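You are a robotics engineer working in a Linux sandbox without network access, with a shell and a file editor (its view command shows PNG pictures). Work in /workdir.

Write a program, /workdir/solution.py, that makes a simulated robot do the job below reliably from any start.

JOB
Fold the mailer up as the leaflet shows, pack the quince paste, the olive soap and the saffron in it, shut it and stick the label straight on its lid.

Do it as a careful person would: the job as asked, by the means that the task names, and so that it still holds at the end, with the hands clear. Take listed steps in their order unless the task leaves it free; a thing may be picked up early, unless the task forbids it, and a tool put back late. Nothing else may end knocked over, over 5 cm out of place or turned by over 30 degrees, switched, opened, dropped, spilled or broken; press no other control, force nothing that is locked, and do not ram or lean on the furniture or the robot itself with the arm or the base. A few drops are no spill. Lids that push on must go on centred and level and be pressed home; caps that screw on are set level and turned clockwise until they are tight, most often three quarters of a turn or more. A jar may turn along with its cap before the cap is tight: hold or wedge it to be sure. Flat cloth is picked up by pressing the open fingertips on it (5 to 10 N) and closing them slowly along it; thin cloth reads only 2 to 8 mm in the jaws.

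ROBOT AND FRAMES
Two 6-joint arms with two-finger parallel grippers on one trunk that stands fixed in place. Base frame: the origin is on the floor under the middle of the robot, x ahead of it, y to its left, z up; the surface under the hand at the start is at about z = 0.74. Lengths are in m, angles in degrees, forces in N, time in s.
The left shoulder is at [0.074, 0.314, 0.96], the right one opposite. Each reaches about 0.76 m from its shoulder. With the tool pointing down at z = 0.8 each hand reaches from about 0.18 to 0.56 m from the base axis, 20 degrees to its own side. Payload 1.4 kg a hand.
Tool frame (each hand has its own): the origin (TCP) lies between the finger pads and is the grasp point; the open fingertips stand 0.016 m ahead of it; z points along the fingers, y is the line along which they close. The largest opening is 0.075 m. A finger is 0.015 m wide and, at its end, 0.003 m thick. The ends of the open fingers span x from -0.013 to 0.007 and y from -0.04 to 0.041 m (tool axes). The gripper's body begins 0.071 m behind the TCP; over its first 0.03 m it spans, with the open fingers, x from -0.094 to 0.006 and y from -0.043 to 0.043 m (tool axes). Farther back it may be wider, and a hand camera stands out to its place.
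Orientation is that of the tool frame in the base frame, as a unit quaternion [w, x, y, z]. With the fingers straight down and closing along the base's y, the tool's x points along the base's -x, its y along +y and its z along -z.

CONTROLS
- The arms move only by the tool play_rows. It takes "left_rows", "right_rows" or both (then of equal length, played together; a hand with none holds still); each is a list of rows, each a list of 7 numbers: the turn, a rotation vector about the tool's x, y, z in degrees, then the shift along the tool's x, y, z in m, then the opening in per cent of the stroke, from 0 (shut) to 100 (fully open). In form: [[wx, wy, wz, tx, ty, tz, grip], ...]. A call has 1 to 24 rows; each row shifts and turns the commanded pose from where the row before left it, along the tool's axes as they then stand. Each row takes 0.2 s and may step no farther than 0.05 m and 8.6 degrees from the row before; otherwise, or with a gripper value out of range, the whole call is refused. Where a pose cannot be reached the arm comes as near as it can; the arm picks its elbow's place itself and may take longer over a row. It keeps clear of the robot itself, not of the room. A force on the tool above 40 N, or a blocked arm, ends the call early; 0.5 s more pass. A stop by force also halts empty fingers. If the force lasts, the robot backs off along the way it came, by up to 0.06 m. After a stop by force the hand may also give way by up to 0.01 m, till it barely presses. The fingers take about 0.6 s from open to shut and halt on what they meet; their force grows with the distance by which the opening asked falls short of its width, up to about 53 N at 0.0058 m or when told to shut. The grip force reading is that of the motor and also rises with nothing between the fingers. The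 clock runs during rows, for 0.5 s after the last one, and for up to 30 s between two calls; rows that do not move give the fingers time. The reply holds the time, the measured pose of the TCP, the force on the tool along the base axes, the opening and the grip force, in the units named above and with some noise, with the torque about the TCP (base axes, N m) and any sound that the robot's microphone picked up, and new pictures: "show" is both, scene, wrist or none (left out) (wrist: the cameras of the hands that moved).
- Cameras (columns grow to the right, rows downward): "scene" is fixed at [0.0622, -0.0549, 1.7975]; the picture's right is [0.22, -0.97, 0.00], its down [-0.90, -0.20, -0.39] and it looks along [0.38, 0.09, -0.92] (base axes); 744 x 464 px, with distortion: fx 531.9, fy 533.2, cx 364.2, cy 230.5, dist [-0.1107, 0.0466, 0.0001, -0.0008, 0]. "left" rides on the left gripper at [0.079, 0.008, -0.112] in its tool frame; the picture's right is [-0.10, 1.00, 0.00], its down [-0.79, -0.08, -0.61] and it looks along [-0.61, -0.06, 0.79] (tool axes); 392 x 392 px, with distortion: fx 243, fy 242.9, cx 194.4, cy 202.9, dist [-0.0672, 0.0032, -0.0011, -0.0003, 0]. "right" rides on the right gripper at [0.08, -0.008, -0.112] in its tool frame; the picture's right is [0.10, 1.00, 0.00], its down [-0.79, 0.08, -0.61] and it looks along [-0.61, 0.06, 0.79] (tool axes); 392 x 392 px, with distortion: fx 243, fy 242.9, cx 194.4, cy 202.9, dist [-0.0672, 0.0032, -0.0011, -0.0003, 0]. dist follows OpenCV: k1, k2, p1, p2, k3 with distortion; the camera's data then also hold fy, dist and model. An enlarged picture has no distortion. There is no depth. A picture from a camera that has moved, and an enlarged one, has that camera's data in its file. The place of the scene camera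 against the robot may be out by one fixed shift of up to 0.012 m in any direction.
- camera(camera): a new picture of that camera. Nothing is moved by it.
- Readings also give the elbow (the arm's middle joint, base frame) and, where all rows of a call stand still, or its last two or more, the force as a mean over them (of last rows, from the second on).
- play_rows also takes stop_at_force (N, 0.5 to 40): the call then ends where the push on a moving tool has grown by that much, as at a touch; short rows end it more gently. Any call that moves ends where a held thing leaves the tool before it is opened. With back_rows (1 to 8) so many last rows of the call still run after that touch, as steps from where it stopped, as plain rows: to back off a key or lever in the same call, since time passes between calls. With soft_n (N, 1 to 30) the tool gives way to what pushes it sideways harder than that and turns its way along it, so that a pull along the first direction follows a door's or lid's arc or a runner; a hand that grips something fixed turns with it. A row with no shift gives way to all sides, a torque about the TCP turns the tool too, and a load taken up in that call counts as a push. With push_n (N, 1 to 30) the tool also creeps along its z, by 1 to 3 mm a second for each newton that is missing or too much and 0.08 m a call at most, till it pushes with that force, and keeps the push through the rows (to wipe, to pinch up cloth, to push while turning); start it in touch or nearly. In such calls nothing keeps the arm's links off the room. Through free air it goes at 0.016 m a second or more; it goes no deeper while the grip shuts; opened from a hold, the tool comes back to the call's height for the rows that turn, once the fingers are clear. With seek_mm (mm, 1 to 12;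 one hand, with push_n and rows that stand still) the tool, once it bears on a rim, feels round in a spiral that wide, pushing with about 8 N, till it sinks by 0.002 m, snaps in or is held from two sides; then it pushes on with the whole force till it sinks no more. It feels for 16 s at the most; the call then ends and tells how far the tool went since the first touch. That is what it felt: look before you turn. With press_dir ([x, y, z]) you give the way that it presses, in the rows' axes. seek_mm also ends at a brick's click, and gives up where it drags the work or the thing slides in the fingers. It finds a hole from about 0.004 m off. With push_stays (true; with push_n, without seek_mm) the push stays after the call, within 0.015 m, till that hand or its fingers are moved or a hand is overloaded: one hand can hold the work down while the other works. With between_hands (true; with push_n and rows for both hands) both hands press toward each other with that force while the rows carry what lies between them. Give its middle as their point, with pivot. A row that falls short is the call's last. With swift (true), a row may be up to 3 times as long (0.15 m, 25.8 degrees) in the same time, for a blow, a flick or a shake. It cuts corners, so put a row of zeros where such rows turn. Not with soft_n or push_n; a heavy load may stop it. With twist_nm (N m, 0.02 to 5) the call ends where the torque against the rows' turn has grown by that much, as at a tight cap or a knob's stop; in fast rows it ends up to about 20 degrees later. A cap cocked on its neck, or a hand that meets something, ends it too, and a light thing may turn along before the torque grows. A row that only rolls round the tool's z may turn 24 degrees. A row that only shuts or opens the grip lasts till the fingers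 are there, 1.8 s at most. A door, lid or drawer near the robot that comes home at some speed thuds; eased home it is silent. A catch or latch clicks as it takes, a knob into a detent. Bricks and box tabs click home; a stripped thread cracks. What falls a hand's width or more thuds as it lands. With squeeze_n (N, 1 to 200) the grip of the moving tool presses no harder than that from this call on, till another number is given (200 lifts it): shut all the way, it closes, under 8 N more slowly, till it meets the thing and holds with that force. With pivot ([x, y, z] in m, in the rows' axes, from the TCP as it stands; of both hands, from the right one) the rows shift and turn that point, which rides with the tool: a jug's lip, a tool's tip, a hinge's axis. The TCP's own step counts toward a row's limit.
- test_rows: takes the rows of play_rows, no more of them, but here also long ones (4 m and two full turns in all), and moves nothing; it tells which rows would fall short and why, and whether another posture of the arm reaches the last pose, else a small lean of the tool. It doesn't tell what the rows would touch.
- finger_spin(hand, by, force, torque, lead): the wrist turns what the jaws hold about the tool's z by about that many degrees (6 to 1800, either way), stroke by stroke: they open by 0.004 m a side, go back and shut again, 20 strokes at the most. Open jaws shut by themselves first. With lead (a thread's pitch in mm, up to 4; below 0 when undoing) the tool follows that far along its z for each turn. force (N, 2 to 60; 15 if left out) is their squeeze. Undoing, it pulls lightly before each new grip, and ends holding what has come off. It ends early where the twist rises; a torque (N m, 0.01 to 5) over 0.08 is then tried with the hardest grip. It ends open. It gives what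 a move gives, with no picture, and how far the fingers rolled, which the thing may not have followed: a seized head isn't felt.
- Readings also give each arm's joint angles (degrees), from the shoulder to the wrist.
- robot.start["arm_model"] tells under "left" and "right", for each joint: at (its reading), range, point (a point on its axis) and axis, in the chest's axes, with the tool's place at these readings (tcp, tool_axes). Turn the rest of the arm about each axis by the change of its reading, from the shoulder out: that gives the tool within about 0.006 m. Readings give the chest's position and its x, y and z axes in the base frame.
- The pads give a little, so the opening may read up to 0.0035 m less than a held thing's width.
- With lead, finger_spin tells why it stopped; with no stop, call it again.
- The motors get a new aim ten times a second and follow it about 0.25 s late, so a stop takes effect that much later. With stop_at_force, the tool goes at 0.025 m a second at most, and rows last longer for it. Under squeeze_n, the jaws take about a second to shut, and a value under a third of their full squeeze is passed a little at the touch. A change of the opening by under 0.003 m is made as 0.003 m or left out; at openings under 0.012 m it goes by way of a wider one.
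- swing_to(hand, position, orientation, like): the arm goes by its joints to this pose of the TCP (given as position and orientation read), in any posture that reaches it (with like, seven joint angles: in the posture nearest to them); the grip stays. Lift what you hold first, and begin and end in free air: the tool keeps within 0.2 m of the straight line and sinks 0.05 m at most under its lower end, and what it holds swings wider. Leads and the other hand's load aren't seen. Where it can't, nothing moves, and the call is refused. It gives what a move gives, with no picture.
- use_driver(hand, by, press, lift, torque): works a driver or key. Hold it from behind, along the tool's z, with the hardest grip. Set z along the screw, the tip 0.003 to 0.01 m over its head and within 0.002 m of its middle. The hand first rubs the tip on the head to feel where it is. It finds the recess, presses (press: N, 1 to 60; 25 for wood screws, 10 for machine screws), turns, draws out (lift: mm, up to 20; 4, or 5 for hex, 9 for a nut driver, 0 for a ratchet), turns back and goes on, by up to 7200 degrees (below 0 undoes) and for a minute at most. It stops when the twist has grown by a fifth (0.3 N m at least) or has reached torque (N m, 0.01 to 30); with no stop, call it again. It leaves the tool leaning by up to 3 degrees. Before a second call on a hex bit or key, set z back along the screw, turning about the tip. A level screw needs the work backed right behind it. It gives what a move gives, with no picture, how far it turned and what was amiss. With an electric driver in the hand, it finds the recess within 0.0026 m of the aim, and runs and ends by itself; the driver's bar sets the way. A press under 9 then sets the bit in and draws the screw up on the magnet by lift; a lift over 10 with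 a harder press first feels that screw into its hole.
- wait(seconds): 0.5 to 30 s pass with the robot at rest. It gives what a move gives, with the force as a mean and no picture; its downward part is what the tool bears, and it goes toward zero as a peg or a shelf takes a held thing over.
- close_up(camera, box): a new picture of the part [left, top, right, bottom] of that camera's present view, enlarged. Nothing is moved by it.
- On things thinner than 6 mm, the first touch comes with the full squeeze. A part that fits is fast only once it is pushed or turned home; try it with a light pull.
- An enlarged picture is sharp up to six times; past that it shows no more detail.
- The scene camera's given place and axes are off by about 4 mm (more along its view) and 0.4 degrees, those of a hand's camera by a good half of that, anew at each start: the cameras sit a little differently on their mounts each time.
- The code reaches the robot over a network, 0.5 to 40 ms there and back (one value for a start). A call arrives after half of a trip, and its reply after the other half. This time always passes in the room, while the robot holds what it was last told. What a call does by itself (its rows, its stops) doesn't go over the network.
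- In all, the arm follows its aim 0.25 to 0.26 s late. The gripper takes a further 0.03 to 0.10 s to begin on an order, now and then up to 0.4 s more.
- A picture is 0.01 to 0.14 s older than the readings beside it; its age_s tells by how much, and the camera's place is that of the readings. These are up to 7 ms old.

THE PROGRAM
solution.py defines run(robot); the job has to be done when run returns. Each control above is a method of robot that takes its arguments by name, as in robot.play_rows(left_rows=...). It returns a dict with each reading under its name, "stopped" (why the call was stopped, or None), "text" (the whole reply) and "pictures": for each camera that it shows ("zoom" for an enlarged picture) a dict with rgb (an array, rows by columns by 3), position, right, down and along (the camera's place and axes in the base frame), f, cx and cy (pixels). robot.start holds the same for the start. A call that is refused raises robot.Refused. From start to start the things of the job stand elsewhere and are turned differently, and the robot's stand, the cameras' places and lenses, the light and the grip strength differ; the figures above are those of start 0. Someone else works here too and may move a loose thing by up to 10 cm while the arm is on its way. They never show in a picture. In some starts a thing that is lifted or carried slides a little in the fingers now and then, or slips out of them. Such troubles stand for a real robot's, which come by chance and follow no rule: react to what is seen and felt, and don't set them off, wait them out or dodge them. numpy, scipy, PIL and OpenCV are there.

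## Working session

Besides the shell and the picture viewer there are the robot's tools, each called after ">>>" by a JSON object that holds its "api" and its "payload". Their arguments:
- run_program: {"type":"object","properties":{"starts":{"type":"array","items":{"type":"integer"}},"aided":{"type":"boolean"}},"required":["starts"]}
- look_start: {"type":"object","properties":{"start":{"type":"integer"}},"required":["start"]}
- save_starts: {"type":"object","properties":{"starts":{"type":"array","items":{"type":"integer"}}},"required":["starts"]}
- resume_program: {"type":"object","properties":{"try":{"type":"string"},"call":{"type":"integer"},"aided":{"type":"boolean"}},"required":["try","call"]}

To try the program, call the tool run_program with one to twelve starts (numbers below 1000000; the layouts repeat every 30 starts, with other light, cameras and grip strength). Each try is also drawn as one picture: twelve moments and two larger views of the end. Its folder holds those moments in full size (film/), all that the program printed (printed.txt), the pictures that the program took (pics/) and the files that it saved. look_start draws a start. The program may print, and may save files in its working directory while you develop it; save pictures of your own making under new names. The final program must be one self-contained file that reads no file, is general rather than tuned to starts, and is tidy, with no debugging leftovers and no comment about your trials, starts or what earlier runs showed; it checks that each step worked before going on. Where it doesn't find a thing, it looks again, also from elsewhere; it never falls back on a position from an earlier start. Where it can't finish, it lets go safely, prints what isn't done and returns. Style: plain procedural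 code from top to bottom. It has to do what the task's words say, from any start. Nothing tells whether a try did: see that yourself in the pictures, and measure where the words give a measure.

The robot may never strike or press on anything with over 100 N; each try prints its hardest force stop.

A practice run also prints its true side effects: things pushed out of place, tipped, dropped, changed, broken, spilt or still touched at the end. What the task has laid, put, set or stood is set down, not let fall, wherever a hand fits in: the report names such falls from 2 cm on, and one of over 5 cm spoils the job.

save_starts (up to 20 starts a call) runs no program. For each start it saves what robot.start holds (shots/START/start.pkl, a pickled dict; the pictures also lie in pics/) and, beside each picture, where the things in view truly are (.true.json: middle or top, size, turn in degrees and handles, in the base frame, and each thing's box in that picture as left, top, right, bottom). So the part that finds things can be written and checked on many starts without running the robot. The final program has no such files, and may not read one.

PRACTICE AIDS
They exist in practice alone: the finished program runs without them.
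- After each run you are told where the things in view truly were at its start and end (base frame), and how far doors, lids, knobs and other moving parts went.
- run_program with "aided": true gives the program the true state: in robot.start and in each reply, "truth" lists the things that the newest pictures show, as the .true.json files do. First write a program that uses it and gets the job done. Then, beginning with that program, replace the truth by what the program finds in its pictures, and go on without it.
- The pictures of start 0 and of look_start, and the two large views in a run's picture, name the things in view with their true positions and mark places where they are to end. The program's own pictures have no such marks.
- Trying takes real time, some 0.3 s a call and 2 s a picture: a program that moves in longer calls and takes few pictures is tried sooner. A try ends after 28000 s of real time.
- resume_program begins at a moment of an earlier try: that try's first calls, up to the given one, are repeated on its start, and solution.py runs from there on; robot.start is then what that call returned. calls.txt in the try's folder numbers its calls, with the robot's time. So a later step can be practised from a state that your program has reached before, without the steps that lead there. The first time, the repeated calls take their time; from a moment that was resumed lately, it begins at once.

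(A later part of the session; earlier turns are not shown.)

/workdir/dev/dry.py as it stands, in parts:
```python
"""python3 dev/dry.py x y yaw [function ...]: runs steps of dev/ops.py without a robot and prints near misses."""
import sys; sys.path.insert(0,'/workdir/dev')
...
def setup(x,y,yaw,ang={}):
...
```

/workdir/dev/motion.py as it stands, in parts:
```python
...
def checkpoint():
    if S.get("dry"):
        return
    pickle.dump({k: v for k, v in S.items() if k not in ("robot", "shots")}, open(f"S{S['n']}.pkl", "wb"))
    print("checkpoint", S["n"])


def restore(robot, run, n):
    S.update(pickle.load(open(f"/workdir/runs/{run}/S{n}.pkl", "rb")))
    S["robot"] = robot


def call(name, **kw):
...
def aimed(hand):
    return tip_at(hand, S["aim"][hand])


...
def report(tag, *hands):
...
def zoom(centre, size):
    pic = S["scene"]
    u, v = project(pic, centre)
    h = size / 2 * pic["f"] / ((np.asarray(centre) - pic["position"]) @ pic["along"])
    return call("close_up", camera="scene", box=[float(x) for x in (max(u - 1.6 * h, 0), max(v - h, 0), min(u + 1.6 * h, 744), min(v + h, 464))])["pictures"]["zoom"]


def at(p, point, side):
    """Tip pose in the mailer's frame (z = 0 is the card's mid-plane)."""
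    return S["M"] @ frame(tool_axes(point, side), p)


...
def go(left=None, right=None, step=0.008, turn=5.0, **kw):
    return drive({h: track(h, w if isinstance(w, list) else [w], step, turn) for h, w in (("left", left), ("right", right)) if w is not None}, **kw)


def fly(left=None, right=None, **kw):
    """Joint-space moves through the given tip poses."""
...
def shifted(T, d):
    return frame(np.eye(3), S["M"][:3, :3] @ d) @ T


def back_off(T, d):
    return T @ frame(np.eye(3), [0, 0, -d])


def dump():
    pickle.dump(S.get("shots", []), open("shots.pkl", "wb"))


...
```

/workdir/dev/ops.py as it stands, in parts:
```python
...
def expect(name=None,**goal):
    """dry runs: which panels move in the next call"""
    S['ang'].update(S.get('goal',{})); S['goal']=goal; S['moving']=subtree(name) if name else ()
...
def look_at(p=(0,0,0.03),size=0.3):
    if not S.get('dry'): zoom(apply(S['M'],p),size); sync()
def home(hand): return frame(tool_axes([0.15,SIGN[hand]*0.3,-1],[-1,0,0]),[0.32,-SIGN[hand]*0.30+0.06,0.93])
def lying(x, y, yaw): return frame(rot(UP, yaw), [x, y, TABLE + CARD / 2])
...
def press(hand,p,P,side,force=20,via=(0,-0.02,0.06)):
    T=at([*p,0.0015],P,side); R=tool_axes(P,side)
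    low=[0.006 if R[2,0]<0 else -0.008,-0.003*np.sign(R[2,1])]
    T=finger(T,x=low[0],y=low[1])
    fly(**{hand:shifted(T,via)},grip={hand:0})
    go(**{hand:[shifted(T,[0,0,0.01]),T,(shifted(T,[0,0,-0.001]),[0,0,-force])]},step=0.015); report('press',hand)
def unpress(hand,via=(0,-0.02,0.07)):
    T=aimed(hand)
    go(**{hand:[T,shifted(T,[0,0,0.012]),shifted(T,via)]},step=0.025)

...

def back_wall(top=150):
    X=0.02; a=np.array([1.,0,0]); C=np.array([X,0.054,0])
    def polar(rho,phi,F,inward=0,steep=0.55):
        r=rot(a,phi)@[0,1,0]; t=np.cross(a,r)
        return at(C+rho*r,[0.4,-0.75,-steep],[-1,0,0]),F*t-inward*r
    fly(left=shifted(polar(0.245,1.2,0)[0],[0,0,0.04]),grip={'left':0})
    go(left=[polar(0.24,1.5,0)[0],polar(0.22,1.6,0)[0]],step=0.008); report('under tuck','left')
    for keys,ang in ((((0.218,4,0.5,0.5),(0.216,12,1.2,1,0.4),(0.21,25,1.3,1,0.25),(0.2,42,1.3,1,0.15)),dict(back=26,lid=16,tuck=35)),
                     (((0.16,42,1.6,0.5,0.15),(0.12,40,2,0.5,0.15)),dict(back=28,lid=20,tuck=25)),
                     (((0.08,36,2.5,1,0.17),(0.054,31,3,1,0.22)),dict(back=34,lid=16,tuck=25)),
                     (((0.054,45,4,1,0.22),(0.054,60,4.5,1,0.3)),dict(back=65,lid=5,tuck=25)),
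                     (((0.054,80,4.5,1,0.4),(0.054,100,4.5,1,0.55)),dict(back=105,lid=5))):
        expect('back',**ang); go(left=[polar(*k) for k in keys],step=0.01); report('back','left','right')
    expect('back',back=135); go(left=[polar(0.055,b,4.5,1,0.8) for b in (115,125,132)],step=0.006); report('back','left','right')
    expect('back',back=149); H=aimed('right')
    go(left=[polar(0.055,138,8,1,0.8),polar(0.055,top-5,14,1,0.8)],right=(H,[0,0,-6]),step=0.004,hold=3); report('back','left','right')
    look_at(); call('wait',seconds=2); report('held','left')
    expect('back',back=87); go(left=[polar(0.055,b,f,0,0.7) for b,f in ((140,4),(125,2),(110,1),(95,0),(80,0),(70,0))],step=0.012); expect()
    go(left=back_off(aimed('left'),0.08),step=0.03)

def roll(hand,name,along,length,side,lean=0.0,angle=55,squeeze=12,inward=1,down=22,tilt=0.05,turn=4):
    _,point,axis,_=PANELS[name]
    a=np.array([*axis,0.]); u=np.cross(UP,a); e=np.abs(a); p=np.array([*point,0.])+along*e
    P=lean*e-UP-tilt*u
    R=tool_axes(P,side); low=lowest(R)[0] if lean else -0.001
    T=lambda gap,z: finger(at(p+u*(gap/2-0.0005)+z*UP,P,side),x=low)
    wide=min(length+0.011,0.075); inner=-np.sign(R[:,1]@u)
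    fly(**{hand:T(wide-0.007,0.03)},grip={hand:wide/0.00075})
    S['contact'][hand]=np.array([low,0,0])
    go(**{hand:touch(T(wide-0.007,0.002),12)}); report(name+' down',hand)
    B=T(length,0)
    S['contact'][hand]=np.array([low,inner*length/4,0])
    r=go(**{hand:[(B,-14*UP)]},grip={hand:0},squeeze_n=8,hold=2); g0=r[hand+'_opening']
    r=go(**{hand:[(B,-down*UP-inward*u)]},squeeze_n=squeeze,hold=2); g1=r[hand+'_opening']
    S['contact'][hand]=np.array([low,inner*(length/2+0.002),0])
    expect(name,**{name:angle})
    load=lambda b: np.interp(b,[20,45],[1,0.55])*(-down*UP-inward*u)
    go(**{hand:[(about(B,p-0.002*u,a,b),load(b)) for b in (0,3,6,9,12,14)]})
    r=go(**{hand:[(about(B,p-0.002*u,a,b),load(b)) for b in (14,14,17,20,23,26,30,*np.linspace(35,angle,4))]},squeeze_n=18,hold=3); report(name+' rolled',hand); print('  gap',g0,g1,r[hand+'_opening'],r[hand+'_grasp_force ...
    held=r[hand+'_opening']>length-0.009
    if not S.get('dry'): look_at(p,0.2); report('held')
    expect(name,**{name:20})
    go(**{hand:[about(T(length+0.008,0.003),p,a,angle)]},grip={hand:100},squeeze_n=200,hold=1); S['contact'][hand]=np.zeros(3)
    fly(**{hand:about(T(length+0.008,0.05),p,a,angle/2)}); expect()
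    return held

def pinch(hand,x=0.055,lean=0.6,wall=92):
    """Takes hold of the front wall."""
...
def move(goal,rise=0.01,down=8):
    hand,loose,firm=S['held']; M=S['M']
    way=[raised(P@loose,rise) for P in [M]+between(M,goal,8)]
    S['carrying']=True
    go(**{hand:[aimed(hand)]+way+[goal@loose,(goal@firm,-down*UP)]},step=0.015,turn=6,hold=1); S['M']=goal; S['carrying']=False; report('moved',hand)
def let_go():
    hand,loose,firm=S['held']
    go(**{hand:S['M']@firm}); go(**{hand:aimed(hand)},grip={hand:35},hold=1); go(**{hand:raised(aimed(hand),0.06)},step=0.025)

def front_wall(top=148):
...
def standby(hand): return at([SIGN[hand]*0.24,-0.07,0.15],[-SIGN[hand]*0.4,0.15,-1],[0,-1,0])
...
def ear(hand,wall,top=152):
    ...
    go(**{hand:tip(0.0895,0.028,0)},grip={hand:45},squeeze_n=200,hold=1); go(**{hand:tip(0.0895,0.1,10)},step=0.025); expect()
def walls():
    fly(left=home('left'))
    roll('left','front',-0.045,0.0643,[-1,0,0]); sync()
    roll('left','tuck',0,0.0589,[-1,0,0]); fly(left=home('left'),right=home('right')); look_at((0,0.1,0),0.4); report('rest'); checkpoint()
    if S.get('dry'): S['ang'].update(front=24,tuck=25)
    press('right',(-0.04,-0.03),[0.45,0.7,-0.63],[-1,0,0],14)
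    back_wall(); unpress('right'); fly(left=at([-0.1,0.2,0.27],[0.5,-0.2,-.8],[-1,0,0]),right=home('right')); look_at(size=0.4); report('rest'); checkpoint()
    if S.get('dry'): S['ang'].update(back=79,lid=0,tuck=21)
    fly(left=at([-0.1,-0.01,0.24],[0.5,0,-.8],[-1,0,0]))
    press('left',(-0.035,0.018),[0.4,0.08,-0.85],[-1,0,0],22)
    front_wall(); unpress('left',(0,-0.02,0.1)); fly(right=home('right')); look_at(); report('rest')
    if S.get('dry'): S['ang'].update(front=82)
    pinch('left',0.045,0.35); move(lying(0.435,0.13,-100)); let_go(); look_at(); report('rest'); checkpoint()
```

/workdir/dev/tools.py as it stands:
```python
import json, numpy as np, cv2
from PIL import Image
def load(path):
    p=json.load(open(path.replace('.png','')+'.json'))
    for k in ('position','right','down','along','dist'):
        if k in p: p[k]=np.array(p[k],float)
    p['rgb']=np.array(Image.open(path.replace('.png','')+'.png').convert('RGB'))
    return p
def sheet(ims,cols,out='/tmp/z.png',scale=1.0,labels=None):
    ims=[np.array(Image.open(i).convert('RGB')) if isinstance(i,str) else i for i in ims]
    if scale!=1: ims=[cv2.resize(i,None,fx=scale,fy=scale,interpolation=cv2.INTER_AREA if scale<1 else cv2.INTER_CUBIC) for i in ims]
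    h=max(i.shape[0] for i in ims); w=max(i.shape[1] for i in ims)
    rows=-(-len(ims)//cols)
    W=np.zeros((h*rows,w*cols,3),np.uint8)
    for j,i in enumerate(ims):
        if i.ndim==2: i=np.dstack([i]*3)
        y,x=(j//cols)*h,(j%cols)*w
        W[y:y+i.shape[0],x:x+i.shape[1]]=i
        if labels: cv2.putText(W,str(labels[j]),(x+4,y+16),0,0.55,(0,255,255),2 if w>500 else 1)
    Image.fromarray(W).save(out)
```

View /workdir/start0/pics/000_scene.png

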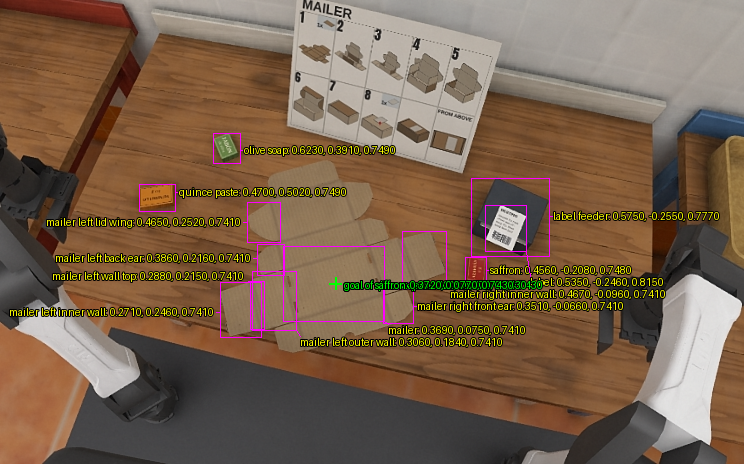

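```bash
cd /workdir; ls runs | tail -8; ls runs/039_start10 runs/039_start10/pics runs/039_start10/film; cat runs/039_start10/printed.txt | cut -c1-260; cat dev/view.py
```

```text
032_start10
033_start10
034_start10
035_start10
036_start10
037_start10
038_start10
039_start10
runs/039_start10:
S119.pkl
S78.pkl
S96.pkl
calls.txt
film
film.png
pics
printed.txt
shots.pkl
solution.py

runs/039_start10/film:
00_110s.png
01_116s.png
02_131s.png
03_139s.png
04_147s.png
05_155s.png
06_173s.png
07_184s.png
08_194s.png
09_205s.png
10_229s.png
11_232s.png

runs/039_start10/pics:
069_zoom.json
069_zoom.png
075_zoom.json
075_zoom.png
087_zoom.json
087_zoom.png
097_zoom.json
097_zoom.png
102_zoom.json
102_zoom.png
116_zoom.json
116_zoom.png
123_zoom.json
123_zoom.png
134_zoom.json
134_zoom.png
141_zoom.json
141_zoom.png
150_zoom.json
150_zoom.png
53 drag down |l p[-12, 90, 2] e[-2, 0, -1] F[0, 0, 11] |r p[19, -92, 2] e[-3, 0, 0] F[2, 0, 7] |M [402, 32, 741] 7 t0 
54 dragged |l p[19, 180, 3] e[3, 3, 0] F[1, -3, 6] |r p[18, -6, 3] e[0, 2, 1] F[-1, -3, 6] |M [402, 95, 742] 1 t0 
60 front down |l p[-49, -90, 1] e[-3, -3, 1] F[-4, 4, 16] |M [402, 95, 742] 1 t0 
64 front rolled |l p[-46, -66, 18] e[0, 5, -9] F[1, -1, 12] |M [402, 95, 742] 1 t0 front:15
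  gap 0.0632 0.0629 0.033 0.0
65 held |M [402, 95, 742] 1 t0 front:15
69 tuck down |l p[-2, 255, 2] e[-1, 1, 2] F[2, -2, 18] |M [403, 95, 742] 1 t0 
73 tuck rolled |l p[-1, 244, 30] e[0, 5, 4] F[-1, 4, 15] |M [403, 96, 742] 1 t0 tuck:56
  gap 0.0621 0.0616 0.0512 15.7
74 held |M [403, 96, 742] 1 t0 tuck:56
78 rest |M [403, 96, 742] 1 t0 front:15 tuck:25
checkpoint 78
80 press |r p[-35, -31, 7] e[-1, -1, 3] F[1, -2, 15] |M [403, 96, 741] 1 t0 front:15
82 under tuck |l p[20, 274, 6] e[0, 0, 0] F[4, 6, -3] |M [403, 96, 741] 1 t0 front:15 tuck:25
83 back |l p[21, 202, 134] e[1, 0, 0] F[3, 7, -3] |r p[-35, -31, 8] e[-1, -1, 3] F[-1, -2, 13] |M [403, 96, 742] 1 t0 back:28 front:15 lid:13 tuck:34
84 back |l p[20, 146, 78] e[0, 0, 0] F[-1, 3, 1] |r p[-36, -31, 8] e[-1, -1, 3] F[-1, -1, 14] |M [404, 94, 742] 0 t0 back:38 front:15 lid:9 tuck:26
85 back |l p[20, 99, 32] e[0, -2, 4] F[0, 3, 1] |r p[-35, -31, 8] e[0, -1, 3] F[0, -2, 13] |M [404, 91, 742] -1 t0 back:38 front:15 lid:3
86 back |l p[21, 82, 44] e[1, 1, -3] F[3, 5, -8] |r p[-35, -30, 10] e[0, 0, 5] F[-2, -5, 18] |M [405, 91, 749] -1 t8 back:40 front:15 outerL:2
87 back |l p[27, 57, 41] e[7, 13, -12] F[0, 7, 0] |r p[-33, -32, 11] e[2, -2, 6] F[-1, -6, 14] |M [407, 86, 749] -4 t9 back:58 front:15 outerL:2
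88 back |l p[29, 40, 23] e[9, 22, -18] F[4, 8, 1] |r p[-32, -35, 8] e[3, -5, 3] F[-1, -6, 15] |M [410, 77, 742] -9 t0 back:81 front:15
89 back |l p[-1, 19, 3] e[-21, 10, -29] F[1, 6, 6] |r p[-34, -30, 8] e[1, 0, 3] F[1, -1, 4] |M [403, 54, 741] -9 t0 back:78 front:15 lid:2
91 held |l p[-11, 60, 3] e[-22, 6, -29] F[0, 7, 8] |M [403, 54, 741] -9 t0 back:78 front:15 lid:2
96 rest |M [394, 16, 742] -16 t0 back:37 front:15 tuck:25
checkpoint 96
99 press |l p[-33, 26, 5] e[-3, 5, 1] F[0, 1, 26] |M [394, 16, 741] -16 t0 back:37 front:15
101 under front |r p[49, -111, 0] e[-1, -1, 3] F[-2, -1, 2] |M [394, 16, 741] -16 t0 back:37 front:15
102 front |l p[-34, 26, 3] e[-4, 5, 0] F[-1, 0, 25] |r p[49, -75, 48] e[-1, 2, -2] F[-2, -4, -3] |M [394, 16, 741] -16 t0 back:37 front:68
103 front |l p[-34, 26, 3] e[-4, 5, 0] F[-1, 1, 26] |r p[49, -19, 42] e[-1, 0, 1] F[0, -3, 5] |M [394, 16, 741] -16 t0 back:37 front:129
104 front |l p[-30, 23, 4] e[-1, 2, 1] F[-2, 1, 9] |r p[49, -8, 32] e[-1, 2, 1] F[1, -5, 14] |M [394, 16, 741] -16 t0 back:37 fearL:-25 fearR:-25 front:146
106 held |r p[49, -7, 31] e[-1, 3, 0] F[1, -4, 13] |M [394, 16, 741] -16 t0 back:37 fearL:-29 fearR:-29 front:148
111 rest |M [395, 16, 741] -16 t0 back:37 fearL:-13 fearR:-13 front:85
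  gap 0.0021
115 moved |l p[-45, -54, 34] e[0, -1, -2] F[0, -2, 9] |M [421, 131, 741] -100 t0 back:36 fearL:-13 fearR:-13 front:92
119 rest |M [423, 130, 741] -100 t0 back:36 fearL:-13 fearR:-13 front:85
checkpoint 119
"""Offline clearance check and drawing of planned poses."""
from motion import *
from scipy.spatial import ConvexHull, cKDTree
import pickle
from PIL import Image

def _box(x0,x1,y0,y1,z0,z1): return np.array([(x,y,z) for x in (x0,x1) for y in (y0,y1) for z in (z0,z1)])
def _cyl(a,b,r,n=10):
    a,b=np.array(a,float),np.array(b,float); d=unit(b-a); u=unit(np.cross(d,[0.3,0.5,0.81])); v=np.cross(d,u)
    return np.array([p+r*(np.cos(t)*u+np.sin(t)*v) for p in (a,b) for t in np.arange(n)*2*np.pi/n])
def hand_parts(gap):
    out={}
    for s in (1,-1):
        lv=lambda z,x0,t:[(x,s*(gap/2+y),z) for x in (x0,0.006) for y in (0,t)]
        out[f'tip{s}']=np.array(lv(0,-0.008,0.003)+lv(-0.03,-0.028,0.007))
        out[f'fin{s}']=np.array(lv(-0.03,-0.028,0.007)+lv(-0.07,-0.055,0.022)+lv(-0.087,-0.066,0.022))
    out['body']=_box(-0.094,0.006,-0.043,0.043,-0.117,-0.087)
    out['motor']=_cyl((-0.044,0,-0.117),(-0.044,0,-0.21),0.036)
    out['stick']=_cyl((-0.01,0,-0.14),(0.09,0,-0.15),0.009)
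    out['cam']=_box(0.068,0.112,-0.022,0.022,-0.158,-0.122)
    return out
def arm_parts(hand,q,gap=0):
    T,p,a=chain(hand,q); T=T@TIP
    out={k:apply(T,v) for k,v in hand_parts(gap).items()}
    out['wrist']=_cyl(p[3],p[4]+(p[5]-p[4])*0.3,0.042); out['fore']=_cyl(p[2],p[3],0.04); out['upper']=_cyl(p[1],p[2],0.04)
    return out
def surface(v,step=0.006):
    h=ConvexHull(v); pts=[]
    for t in v[h.simplices]:
        n=int(max(np.linalg.norm(t-np.roll(t,1,0),axis=1))/step)+1
        i,j=np.triu_indices(n+1); a,b=i/n,(n-j)/n
        pts.append(t[0]+np.outer(a,t[1]-t[0])+np.outer(b,t[2]-t[0]))
    return np.vstack(pts)
def card_pts(M,ang,step=0.004):
    F=panel_frames(M,ang); out={}
    for k,p in PANELS.items():
        poly=np.array(p[3],np.float32); lo,hi=poly.min(0),poly.max(0)
        g=[(x,y,0) for x in np.linspace(lo[0],hi[0],int((hi[0]-lo[0])/step)+2) for y in np.linspace(lo[1],hi[1],int((hi[1]-lo[1])/step)+2) if cv2.pointPolygonTest(poly,(x,y),True)>=-5e-4]
        out[k]=g
    return {k:apply(F[k],g) for k,g in out.items()}
_flat=None
def cards(M,ang):
    global _flat
    if _flat is None: _flat=card_pts(np.eye(4),{})
    F=panel_frames(M,ang)
    return {k:apply(F[k],g) for k,g in _flat.items()}
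def sdist(v,pts):
    e=ConvexHull(v).equations
    return (pts@e[:,:3].T+e[:,3]).max(1).min()
def clear(qs,M,ang,gaps={},limit=0.008,extra={}):
    """Near misses (mm) of the hands with card, table, robot plate and each other."""
    C=cards(M,ang); out=[]; parts={h:arm_parts(h,q,gaps.get(h,0)) for h,q in qs.items()}
    for h,P in parts.items():
        for n,v in P.items():
            if n[:3]!='tip' and v[:,2].min()-TABLE<limit and n[:3]!='fin': out.append((h[0],n,'table',v[:,2].min()-TABLE))
            for k,g in {**C,**extra}.items():
                if np.linalg.norm(g.mean(0)-v.mean(0))>0.3: continue
                d=sdist(v,g)-0.0015
                if d<(limit if n[:3] not in('tip','fin') else -0.002): out.append((h[0],n,k,d))
            if n!='upper':
                s=surface(v,0.02); d=np.maximum(s[:,0]-0.157,np.abs(s[:,2]-0.87)-0.025).min()
                if d<0.02: out.append((h[0],n,'plate',d))
    if len(parts)==2:
        best=(1,)
        for n,v in parts['left'].items():
            for m,w in parts['right'].items():
                if np.linalg.norm(w.mean(0)-v.mean(0))<0.3:
                    d=sdist(v,surface(w,0.012))
                    if d<best[0]: best=(d,n,m)
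        if best[0]<0.035: out.append(('ARMS',best[1],best[2],best[0]))
    return ' '.join(f'{a}.{b}/{c}:{d*1000:.0f}' for a,b,c,d in out)
def draw(qs,M,ang,gaps={},size=420,span=0.62,views=((0,90),(0,0),(90,0),(35,35))):
    F=panel_frames(M,ang); Mi=np.linalg.inv(M); faces=[]
    for k,p in PANELS.items(): faces.append((apply(Mi@F[k],[(*x,0) for x in p[3]]),(200,160,110)))
    for h,q in qs.items():
        for n,v in arm_parts(h,q,gaps.get(h,0)).items():
            if n=='upper': continue
            v=apply(Mi,v)
            for t in v[ConvexHull(v).simplices]: faces.append((t,(90,120,230) if h=='left' else (230,90,90)))
    ims=[]
    for az,el in views:
        R=rot([1,0,0],el-90)@rot(UP,-az); im=np.full((size,size,3),255,np.uint8)
        for f,c in sorted(faces,key=lambda f:(f[0]@R.T)[:,2].mean()):
            g=(f-[0,0.02,0.08])@R.T; n=np.cross(g[1]-g[0],g[2]-g[0]); sh=0.55+0.45*abs(unit(n+1e-12)@unit([0.3,0.4,0.86]))
            px=np.round(np.c_[g[:,0],-g[:,1]]/span*size+size/2).astype(np.int32)
            cv2.fillPoly(im,[px],tuple(int(x*sh) for x in c))
            if c[0]==200: cv2.polylines(im,[px],True,(0,0,0))
        ims.append(im)
    return np.hstack(ims)
def offline(x=0.42,y=0.10,yaw=-90):
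    st=pickle.load(open('/workdir/shots/28/start.pkl','rb')); arm_setup(st)
    S['M']=frame(rot(UP,yaw),[x,y,0.7415])
def Q(h,T):
    q,m=best_joints(h,T)
    if m>1e-3 or q[2]<22: print('  !! unreachable',h,round(m,3),q.round())
    return q
```

```bash
cd /workdir; python3 - <<'E'
import re
s=open('dev/ops.py').read()
a=s.index("def back_wall"); b=s.index("def roll(")
new='''def back_wall(top=150):
    X=0.02; a=np.array([1.,0,0]); C=np.array([X,0.054,0])
    def polar(rho,phi,F,inward=0,steep=0.55):
        r=rot(a,phi)@[0,1,0]; t=np.cross(a,r)
        return at(C+rho*r,[0.4,-0.75,-steep],[-1,0,0]),F*t-inward*r
    press('right',(-0.02,0.025),[0.4,0.55,-0.75],[-1,0,0],18)
    fly(left=shifted(polar(0.245,1.2,0)[0],[0,0,0.04]),grip={'left':0})
    go(left=[polar(0.24,1.5,0)[0],polar(0.22,1.6,0)[0]],step=0.008); report('under tuck','left')
    for keys,ang in ((((0.218,4,0.5,0.5),(0.216,12,1.2,1,0.4),(0.21,25,1.3,1,0.25),(0.2,42,1.3,1,0.15)),dict(back=26,lid=16,tuck=35)),
                     (((0.16,42,1.6,0.5,0.15),(0.12,40,2,0.5,0.15)),dict(back=28,lid=20,tuck=25)),
                     (((0.08,36,2.5,1,0.17),(0.054,31,3,1,0.22)),dict(back=34,lid=16,tuck=25)),
                     (((0.054,45,4,1,0.22),(0.054,60,4.5,1,0.3)),dict(back=65,lid=5,tuck=25)),
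                     (((0.054,80,4.5,1,0.4),(0.054,105,4.5,1,0.55)),dict(back=110,lid=5))):
        expect('back',**ang); go(left=[polar(*k) for k in keys],step=0.01); report('back','left','right')
    expect('back',back=62); go(left=[polar(0.054,85,2,0,0.45),polar(0.054,56,0,0,0.35)],step=0.012); expect(); report('back','left','right')
    unpress('right',(0,-0.03,0.02)); press('right',(-0.04,-0.03),[0.45,0.7,-0.63],[-1,0,0],14,(0,-0.005,0.02))
    expect('back',back=135); go(left=[polar(0.054,80,2.5,1,0.4),polar(0.054,100,4.5,1,0.55)]+[polar(0.055,b,4.5,1,0.8) for b in (115,125,132)],step=0.008); report('back','left','right')
    expect('back',back=149); H=aimed('right')
    go(left=[polar(0.055,138,8,1,0.8),polar(0.055,top-5,16,1,0.8)],right=(H,[0,0,-6]),step=0.004,hold=3); report('back','left','right')
    look_at(); call('wait',seconds=2); report('held','left')
    expect('back',back=87); go(left=[polar(0.055,b,f,0,0.7) for b,f in ((140,4),(125,2),(110,1),(95,0),(80,0),(70,0))],step=0.012); expect()
    go(left=back_off(aimed('left'),0.08),step=0.03)

'''
s=s[:a]+new+s[b:]
a=s.index("def walls():")
s=s[:a]+'''def walls():
    if S.get('dry'): S['ang'].update(front=24,tuck=25)
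    back_wall(); unpress('right'); fly(left=at([-0.1,0.2,0.27],[0.5,-0.2,-.8],[-1,0,0]),right=home('right')); look_at(size=0.4); report('rest'); checkpoint()
    if S.get('dry'): S['ang'].update(back=79,lid=0,tuck=21)
    fly(left=at([-0.1,-0.01,0.24],[0.5,0,-.8],[-1,0,0]))
    press('left',(-0.035,0.018),[0.4,0.08,-0.85],[-1,0,0],22)
    front_wall(); unpress('left',(0,-0.02,0.1)); fly(right=home('right')); look_at(); report('rest')
    if S.get('dry'): S['ang'].update(front=82)
    pinch('left',0.045,0.35); move(lying(0.435,0.13,-100)); let_go(); look_at(); report('rest'); checkpoint()
'''
open('dev/ops.py','w').write(s)
E
cat /tmp/d1.py
cat > /tmp/d2.py <<'E'
import sys; sys.path.insert(0,'/workdir/dev')
from dry import *
from ops import *
setup(0.415,0.095,1,dict(front=24,tuck=25))
walls()
E
python3 /tmp/d2.py
```

```text
import sys; sys.path.insert(0,'/workdir/dev')
from dry import *
from ops import *
setup(0.40,0.10,0)
walls()
-- press
-- under tuck
-- back
   [10 rows] l.tip1/lid:-3 l.tip-1/lid:-3
-- back
   [8 rows] l.tip-1/back:-3 l.body/lid:3
-- back
-- back
   [5 rows] ARMS.tip-1/fin1:22 r.body/lid:0 r.wrist/tuck:-17
-- back
   [5 rows] ARMS.tip-1/fin1:27
-- back
   [4 rows] r.body/front:0
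-- press
   [12 rows] r.body/front:0 r.body/tuck:-9 r.motor/tuck:-11
-- back
   [7 rows] r.body/front:0 r.fin1/lid:-10 r.fin1/tuck:-6 r.body/lid:-16 r.body/tuck:-16 r.body/wingL:-4 r.motor/tuck:-15
-- back
-- held
   [11 rows] r.body/front:0
   [3 rows] r.body/front:0
   [5 rows] r.body/front:0
-- rest
-- press
-- under front
-- front
   [9 rows] ARMS.body/fin1:27 ARMS.body/body:21
-- front
   [9 rows] ARMS.body/body:17
-- front
-- held
   [11 rows] ARMS.body/body:17 ARMS.body/fin1:26
-- rest
  gap 0.0749
-- moved
-- rest
```

```bash
cd /workdir; sed -i 's/(((0.054,80,4.5,1,0.4),(0.054,105,4.5,1,0.55)),dict(back=110,lid=5))/(((0.054,80,4.5,1,0.4),(0.054,95,4.5,1,0.5)),dict(back=100,lid=5))/; s/polar(0.054,85,2,0,0.45),polar(0.054,56,0,0,0.35)/polar(0.054,78,2,0,0.42),polar(0.054,50,0,0,0.33)/' dev/ops.py
cat > solution.py <<'E'
import sys,time
sys.path.insert(0,'/workdir/dev')
from ops import *
from vision import *
def run(robot):
    restore(robot,'039_start10',78); np.set_printoptions(precision=1,suppress=True)
    try:
        roll('left','front',-0.045,0.0643,[-1,0,0]); fly(left=home('left')); look_at()
        walls()
        pinch('left'); move(S['M'],0.0)
        ear('right','back'); ear('right','front'); fly(right=standby('right')); look_at(); report('rest'); checkpoint()
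    finally: dump()
E
```

```text
(no output)
```

>>> {"api": "resume_program", "payload": {"try": "039_start10", "call": 78, "aided": true}}

```text
start 10: the program ran to its end; ended at 304 s after 79 calls; force stops 0; side effects: parcel front is still touched; picture: runs/040_start10/film.png
truly, at the start (base frame, m): mailer middle [0.517, 0.128, 0.741], turned 13.0 degrees; quince paste middle [0.433, 0.536, 0.749], turned 103.0 degrees; mailer inside top [0.516, 0.132, 0.743], turned 13.0 degrees; olive soap middle [0.586, 0.528, 0.749], turned -175.0 degrees; saffron middle [0.407, -0.254, 0.748], turned -112.0 degrees; label middle [0.505, -0.18, 0.815], turned -90.0 degrees; mailer left inner wall middle [0.325, 0.085, 0.741], turned to 0.0 degrees (shut 90.0, open 0.0); mailer left wall top middle [0.359, 0.092, 0.741], turned to 0.0 degrees (shut 90.0, open 0.0); mailer left lid wing middle [0.376, 0.272, 0.741], turned to 0.0 degrees (shut 90.0, open 0.0); mailer left front ear middle [0.425, 0.02, 0.741], turned to -0.0 degrees (shut 90.0, open 0.0); mailer left back ear middle [0.387, 0.186, 0.741], turned to 0.0 degrees (shut 90.0, open 0.0); mailer left outer wall middle [0.394, 0.1, 0.741], turned to -0.0 degrees (shut 90.0, open 0.0); mailer lid middle [0.479, 0.295, 0.741], turned to -0.0 degrees (shut 90.0, open 0.0); mailer tuck flap middle [0.462, 0.374, 0.741], turned to -0.0 degrees (shut 90.0, open 0.0); mailer back wall middle [0.498, 0.212, 0.741], turned to -0.0 degrees (shut 90.0, open 0.0); mailer front wall middle [0.536, 0.044, 0.741], turned to 0.0 degrees (shut 90.0, open 0.0)
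truly, at the end (base frame, m): mailer middle [0.429, 0.143, 0.741], turned -98.0 degrees; quince paste middle [0.433, 0.536, 0.749], turned 103.0 degrees; mailer inside top [0.433, 0.142, 0.743], turned -98.0 degrees; olive soap middle [0.586, 0.528, 0.749], turned -175.0 degrees; saffron middle [0.407, -0.254, 0.748], turned -112.0 degrees; label middle [0.505, -0.18, 0.815], turned -90.0 degrees; mailer left front ear middle [0.38, 0.261, 0.773], turned to -30.3 degrees (shut 90.0, open 0.0); mailer front wall middle [0.377, 0.15, 0.774], turned to 92.6 degrees (shut 90.0, open 0.0); mailer left outer wall middle [0.446, 0.268, 0.742], turned to 0.2 degrees (shut 90.0, open 0.0); mailer left wall top middle [0.45, 0.303, 0.742], turned to -0.0 degrees (shut 90.0, open 0.0); mailer left back ear middle [0.515, 0.246, 0.767], turned to -9.6 degrees (shut 90.0, open 0.0); mailer back wall middle [0.498, 0.134, 0.771], turned to 62.8 degrees (shut 90.0, open 0.0); mailer right front ear middle [0.389, 0.061, 0.772], turned to 99.8 degrees (shut 90.0, open 0.0); mailer left inner wall middle [0.455, 0.338, 0.742], turned to -0.0 degrees (shut 90.0, open 0.0); mailer left lid wing middle [0.55, 0.234, 0.846], turned to 0.1 degrees (shut 90.0, open 0.0); mailer lid middle [0.536, 0.129, 0.846], turned to -0.2 degrees (shut 90.0, open 0.0)
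truly, parts that move: mailer left inner wall turns from 90 (shut) to 0 (open) degrees: 0 at the start, 0 to 0 on the way, -0 at the end; mailer left wall top turns from 90 (shut) to 0 (open) degrees: 0 at the start, 0 to 0 on the way, -0 at the end; mailer left lid wing turns from 90 (shut) to 0 (open) degrees: 0 at the start, 0 to 0.1 on the way, 0.1 at the end; mailer left front ear turns from 90 (shut) to 0 (open) degrees: -0 at the start, -62.5 to -0 on the way, -30.3 at the end; mailer left back ear turns from 90 (shut) to 0 (open) degrees: 0 at the start, -24.9 to 0.1 on the way, -9.6 at the end; mailer left outer wall turns from 90 (shut) to 0 (open) degrees: -0 at the start, -0 to 0.2 on the way, 0.2 at the end; mailer lid turns from 90 (shut) to 0 (open) degrees: -0 at the start, -11.6 to 13.4 on the way, -0.2 at the end; mailer tuck flap turns from 90 (shut) to 0 (open) degrees: -0 at the start, -0 to 55.5 on the way, 19.2 at the end
, 1, -1] F[0, 9, 16] |M [403, 89, 741] -1 t0 back:146 bearL:-25 bearR:-25 front:31 lid:-12
111 rest |M [404, 90, 741] -2 t0 back:80 bearL:-10 front:31 tuck:19
checkpoint 111
114 press |l p[-34, 25, 2] e[-5, 4, -1] F[0, 1, 26] |M [404, 90, 741] -2 t0 back:80 bearL:-10 bearR:-10 front:31
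116 under front |r p[51, -107, 18] e[1, -1, 0] F[-6, -3, 1] |M [404, 90, 741] -2 t0 back:80 bearL:-10 front:31
117 front |l p[-35, 26, 2] e[-5, 5, -1] F[0, 1, 27] |r p[48, -71, 53] e[-2, 6, 4] F[-3, -4, -1] |M [404, 90, 741] -2 t0 back:80 bearL:-10 front:75
118 front |l p[-35, 26, 2] e[-5, 5, -1] F[0, 0, 25] |r p[47, -16, 41] e[-3, 2, 0] F[0, -2, 5] |M [404, 90, 741] -2 t0 back:80 bearL:-10 bearR:-10 front:132
119 front |l p[-30, 21, 4] e[-1, 1, 1] F[-1, 1, 8] |r p[46, -6, 32] e[-4, 4, 1] F[1, -7, 16] |M [404, 90, 741] -2 t0 back:80 bearL:-10 bearR:-10 fearL:-28 fearR:-28 front:148
121 held |r p[47, -3, 25] e[-3, 7, -6] F[1, -3, 13] |M [404, 90, 741] -2 t0 back:80 bearL:-10 bearR:-10 fearL:-62 fearR:-62 front:157
126 rest |M [404, 90, 741] -2 t0 back:80 bearL:-10 fearL:-30 front:88 tuck:19
  gap 0.0023
131 moved |l p[-45, -51, 37] e[0, 1, 1] F[-1, -3, 10] |M [423, 131, 742] -100 t0 back:77 bearL:-10 fearL:-30 fearR:-30 front:92
135 rest |M [424, 130, 741] -100 t0 back:77 bearL:-10 fearL:-30 fearR:-30 front:88 tuck:19
checkpoint 135
  gap 0.0021
139 moved |l p[-55, -53, 34] e[0, 0, -2] F[0, -2, 9] |M [423, 130, 741] -100 t0 back:76 bearL:-10 fearL:-30 fearR:-30 front:92
142 bearR |l p[-55, -53, 34] e[0, 0, -2] F[0, -1, 9] |r p[116, 32, 31] e[-2, -4, 1] F[2, 1, -2] |M [423, 130, 743] -101 t2 bearR:49 fearL:-30 fearR:-30 front:94
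143 bearR |l p[-64, -52, 34] e[-9, 1, -2] F[-3, -1, 9] |r p[94, 57, 20] e[34, 20, -10] F[12, -3, 2] |M [431, 143, 742] -96 t0 bearR:64 fearL:-30 fearR:-30 front:93 wingR:12
145 held |r p[111, 44, 20] e[35, 17, -9] F[10, -2, 2] |M [431, 143, 742] -96 t0 bearR:64 fearL:-30 fearR:-30 front:93 wingR:13
150 fearR |l p[-54, -53, 34] e[-9, 2, -2] F[-3, -1, 9] |r p[115, -27, 35] e[-4, 1, 3] F[4, -4, 1] |M [430, 143, 742] -97 t0 bearL:-10 bearR:58 fearL:-30 fearR:55 front:93
151 fearR |l p[-55, -53, 34] e[-10, 2, -2] F[-2, -1, 11] |r p[98, -22, 35] e[36, 3, 3] F[13, -1, 9] |M [430, 143, 741] -97 t0 bearL:-10 bearR:58 fearL:-30 fearR:88 front:92
153 held |r p[68, -29, 34] e[6, -7, 3] F[5, -2, 2] |M [429, 143, 742] -97 t0 back:63 bearR:58 fearL:-30 fearR:158 front:93
157 rest |M [429, 143, 741] -98 t0 back:63 bearL:-10 fearL:-30 fearR:100 front:93
checkpoint 157
```

```bash
cd /workdir; head -30 runs/040_start10/printed.txt | cut -c1-220; ls runs/040_start10/pics | grep png; python3 -c "
import sys; sys.path.insert(0,'dev')
from tools import *
import glob
f=sorted(glob.glob('runs/040_start10/pics/*zoom.png'))[-4:]
sheet(f,2,labels=[x[-12:] for x in f])"
```

```text
80 front down |l p[-48, -89, 1] e[-2, -2, 1] F[-1, 2, 15] |M [403, 96, 742] 1 t0 front:15
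84 front rolled |l p[-48, -73, 35] e[-2, -2, 7] F[-2, 1, 17] |M [403, 93, 741] 1 t0 front:76
  gap 0.0608 0.0606 0.0481 10.5
85 held |M [403, 93, 741] 1 t0 front:76
91 press |r p[-15, 24, 6] e[-1, -2, 2] F[-2, -4, 15] |M [403, 96, 741] 1 t0 front:36
93 under tuck |l p[20, 273, 6] e[0, -1, 0] F[4, 5, -4] |M [403, 96, 741] 1 t0 front:36 tuck:25
94 back |l p[21, 202, 135] e[1, -1, 1] F[3, 6, -4] |r p[-16, 25, 6] e[-1, -1, 2] F[-2, -1, 14] |M [403, 96, 741] 1 t0 back:29 front:36 lid:13 tuck:34
95 back |l p[19, 145, 77] e[-1, -1, -1] F[-1, 3, 2] |r p[-16, 25, 6] e[-1, -1, 2] F[-2, -3, 15] |M [403, 96, 741] 1 t0 back:38 front:36 lid:9 tuck:26
96 back |l p[22, 108, 37] e[2, 8, 10] F[-1, 8, 1] |r p[-15, 24, 7] e[0, -2, 3] F[-1, -4, 17] |M [403, 94, 741] 0 t0 back:38 front:36 lid:2 tuck:25
97 back |l p[22, 76, 60] e[2, -5, 14] F[3, 3, -4] |r p[-14, 23, 6] e[0, -3, 2] F[-2, -3, 17] |M [403, 94, 741] 0 t0 back:72 front:36 lid:2 tuck:25
98 back |l p[18, 46, 53] e[-2, -4, -1] F[1, 3, -3] |r p[-14, 23, 6] e[0, -3, 2] F[-3, -3, 15] |M [403, 94, 741] 0 t0 back:101 front:36 tuck:25
99 back |l p[19, 89, 38] e[-1, 0, -3] F[-4, -1, 3] |r p[-14, 23, 7] e[0, -3, 2] F[-1, -2, 16] |M [403, 94, 741] 0 t0 back:53 front:36 tuck:25
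102 press |r p[-34, -31, 8] e[1, -1, 4] F[2, -3, 14] |M [403, 89, 741] -1 t0 back:49 front:31
103 back |l p[16, 16, 37] e[-4, -1, -4] F[1, 2, 4] |r p[-34, -31, 8] e[1, -1, 3] F[1, -1, 13] |M [403, 89, 741] -1 t0 back:134 front:31
104 back |l p[17, 11, 31] e[-3, 2, -1] F[0, 9, 16] |r p[-33, -31, 8] e[1, -1, 4] F[-3, -4, 6] |M [403, 89, 741] -1 t0 back:145 bearL:-22 bearR:-22 front:31 lid:-10
106 held |l p[16, 18, 30] e[-4, 1, -1] F[0, 9, 16] |M [403, 89, 741] -1 t0 back:146 bearL:-25 bearR:-25 front:31 lid:-12
111 rest |M [404, 90, 741] -2 t0 back:80 bearL:-10 front:31 tuck:19
checkpoint 111
114 press |l p[-34, 25, 2] e[-5, 4, -1] F[0, 1, 26] |M [404, 90, 741] -2 t0 back:80 bearL:-10 bearR:-10 front:31
116 under front |r p[51, -107, 18] e[1, -1, 0] F[-6, -3, 1] |M [404, 90, 741] -2 t0 back:80 bearL:-10 front:31
117 front |l p[-35, 26, 2] e[-5, 5, -1] F[0, 1, 27] |r p[48, -71, 53] e[-2, 6, 4] F[-3, -4, -1] |M [404, 90, 741] -2 t0 back:80 bearL:-10 front:75
118 front |l p[-35, 26, 2] e[-5, 5, -1] F[0, 0, 25] |r p[47, -16, 41] e[-3, 2, 0] F[0, -2, 5] |M [404, 90, 741] -2 t0 back:80 bearL:-10 bearR:-10 front:132
119 front |l p[-30, 21, 4] e[-1, 1, 1] F[-1, 1, 8] |r p[46, -6, 32] e[-4, 4, 1] F[1, -7, 16] |M [404, 90, 741] -2 t0 back:80 bearL:-10 bearR:-10 fearL:-28 fearR:-28 front:148
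121 held |r p[47, -3, 25] e[-3, 7, -6] F[1, -3, 13] |M [404, 90, 741] -2 t0 back:80 bearL:-10 bearR:-10 fearL:-62 fearR:-62 front:157
126 rest |M [404, 90, 741] -2 t0 back:80 bearL:-10 fearL:-30 front:88 tuck:19
  gap 0.0023
131 moved |l p[-45, -51, 37] e[0, 1, 1] F[-1, -3, 10] |M [423, 131, 742] -100 t0 back:77 bearL:-10 fearL:-30 fearR:-30 front:92
135 rest |M [424, 130, 741] -100 t0 back:77 bearL:-10 fearL:-30 fearR:-30 front:88 tuck:19
checkpoint 135
  gap 0.0021
103_zoom.png
111_zoom.png
116_zoom.png
135_zoom.png
142_zoom.png
152_zoom.png
159_zoom.png
169_zoom.png
180_zoom.png
189_zoom.png
194_zoom.png
```

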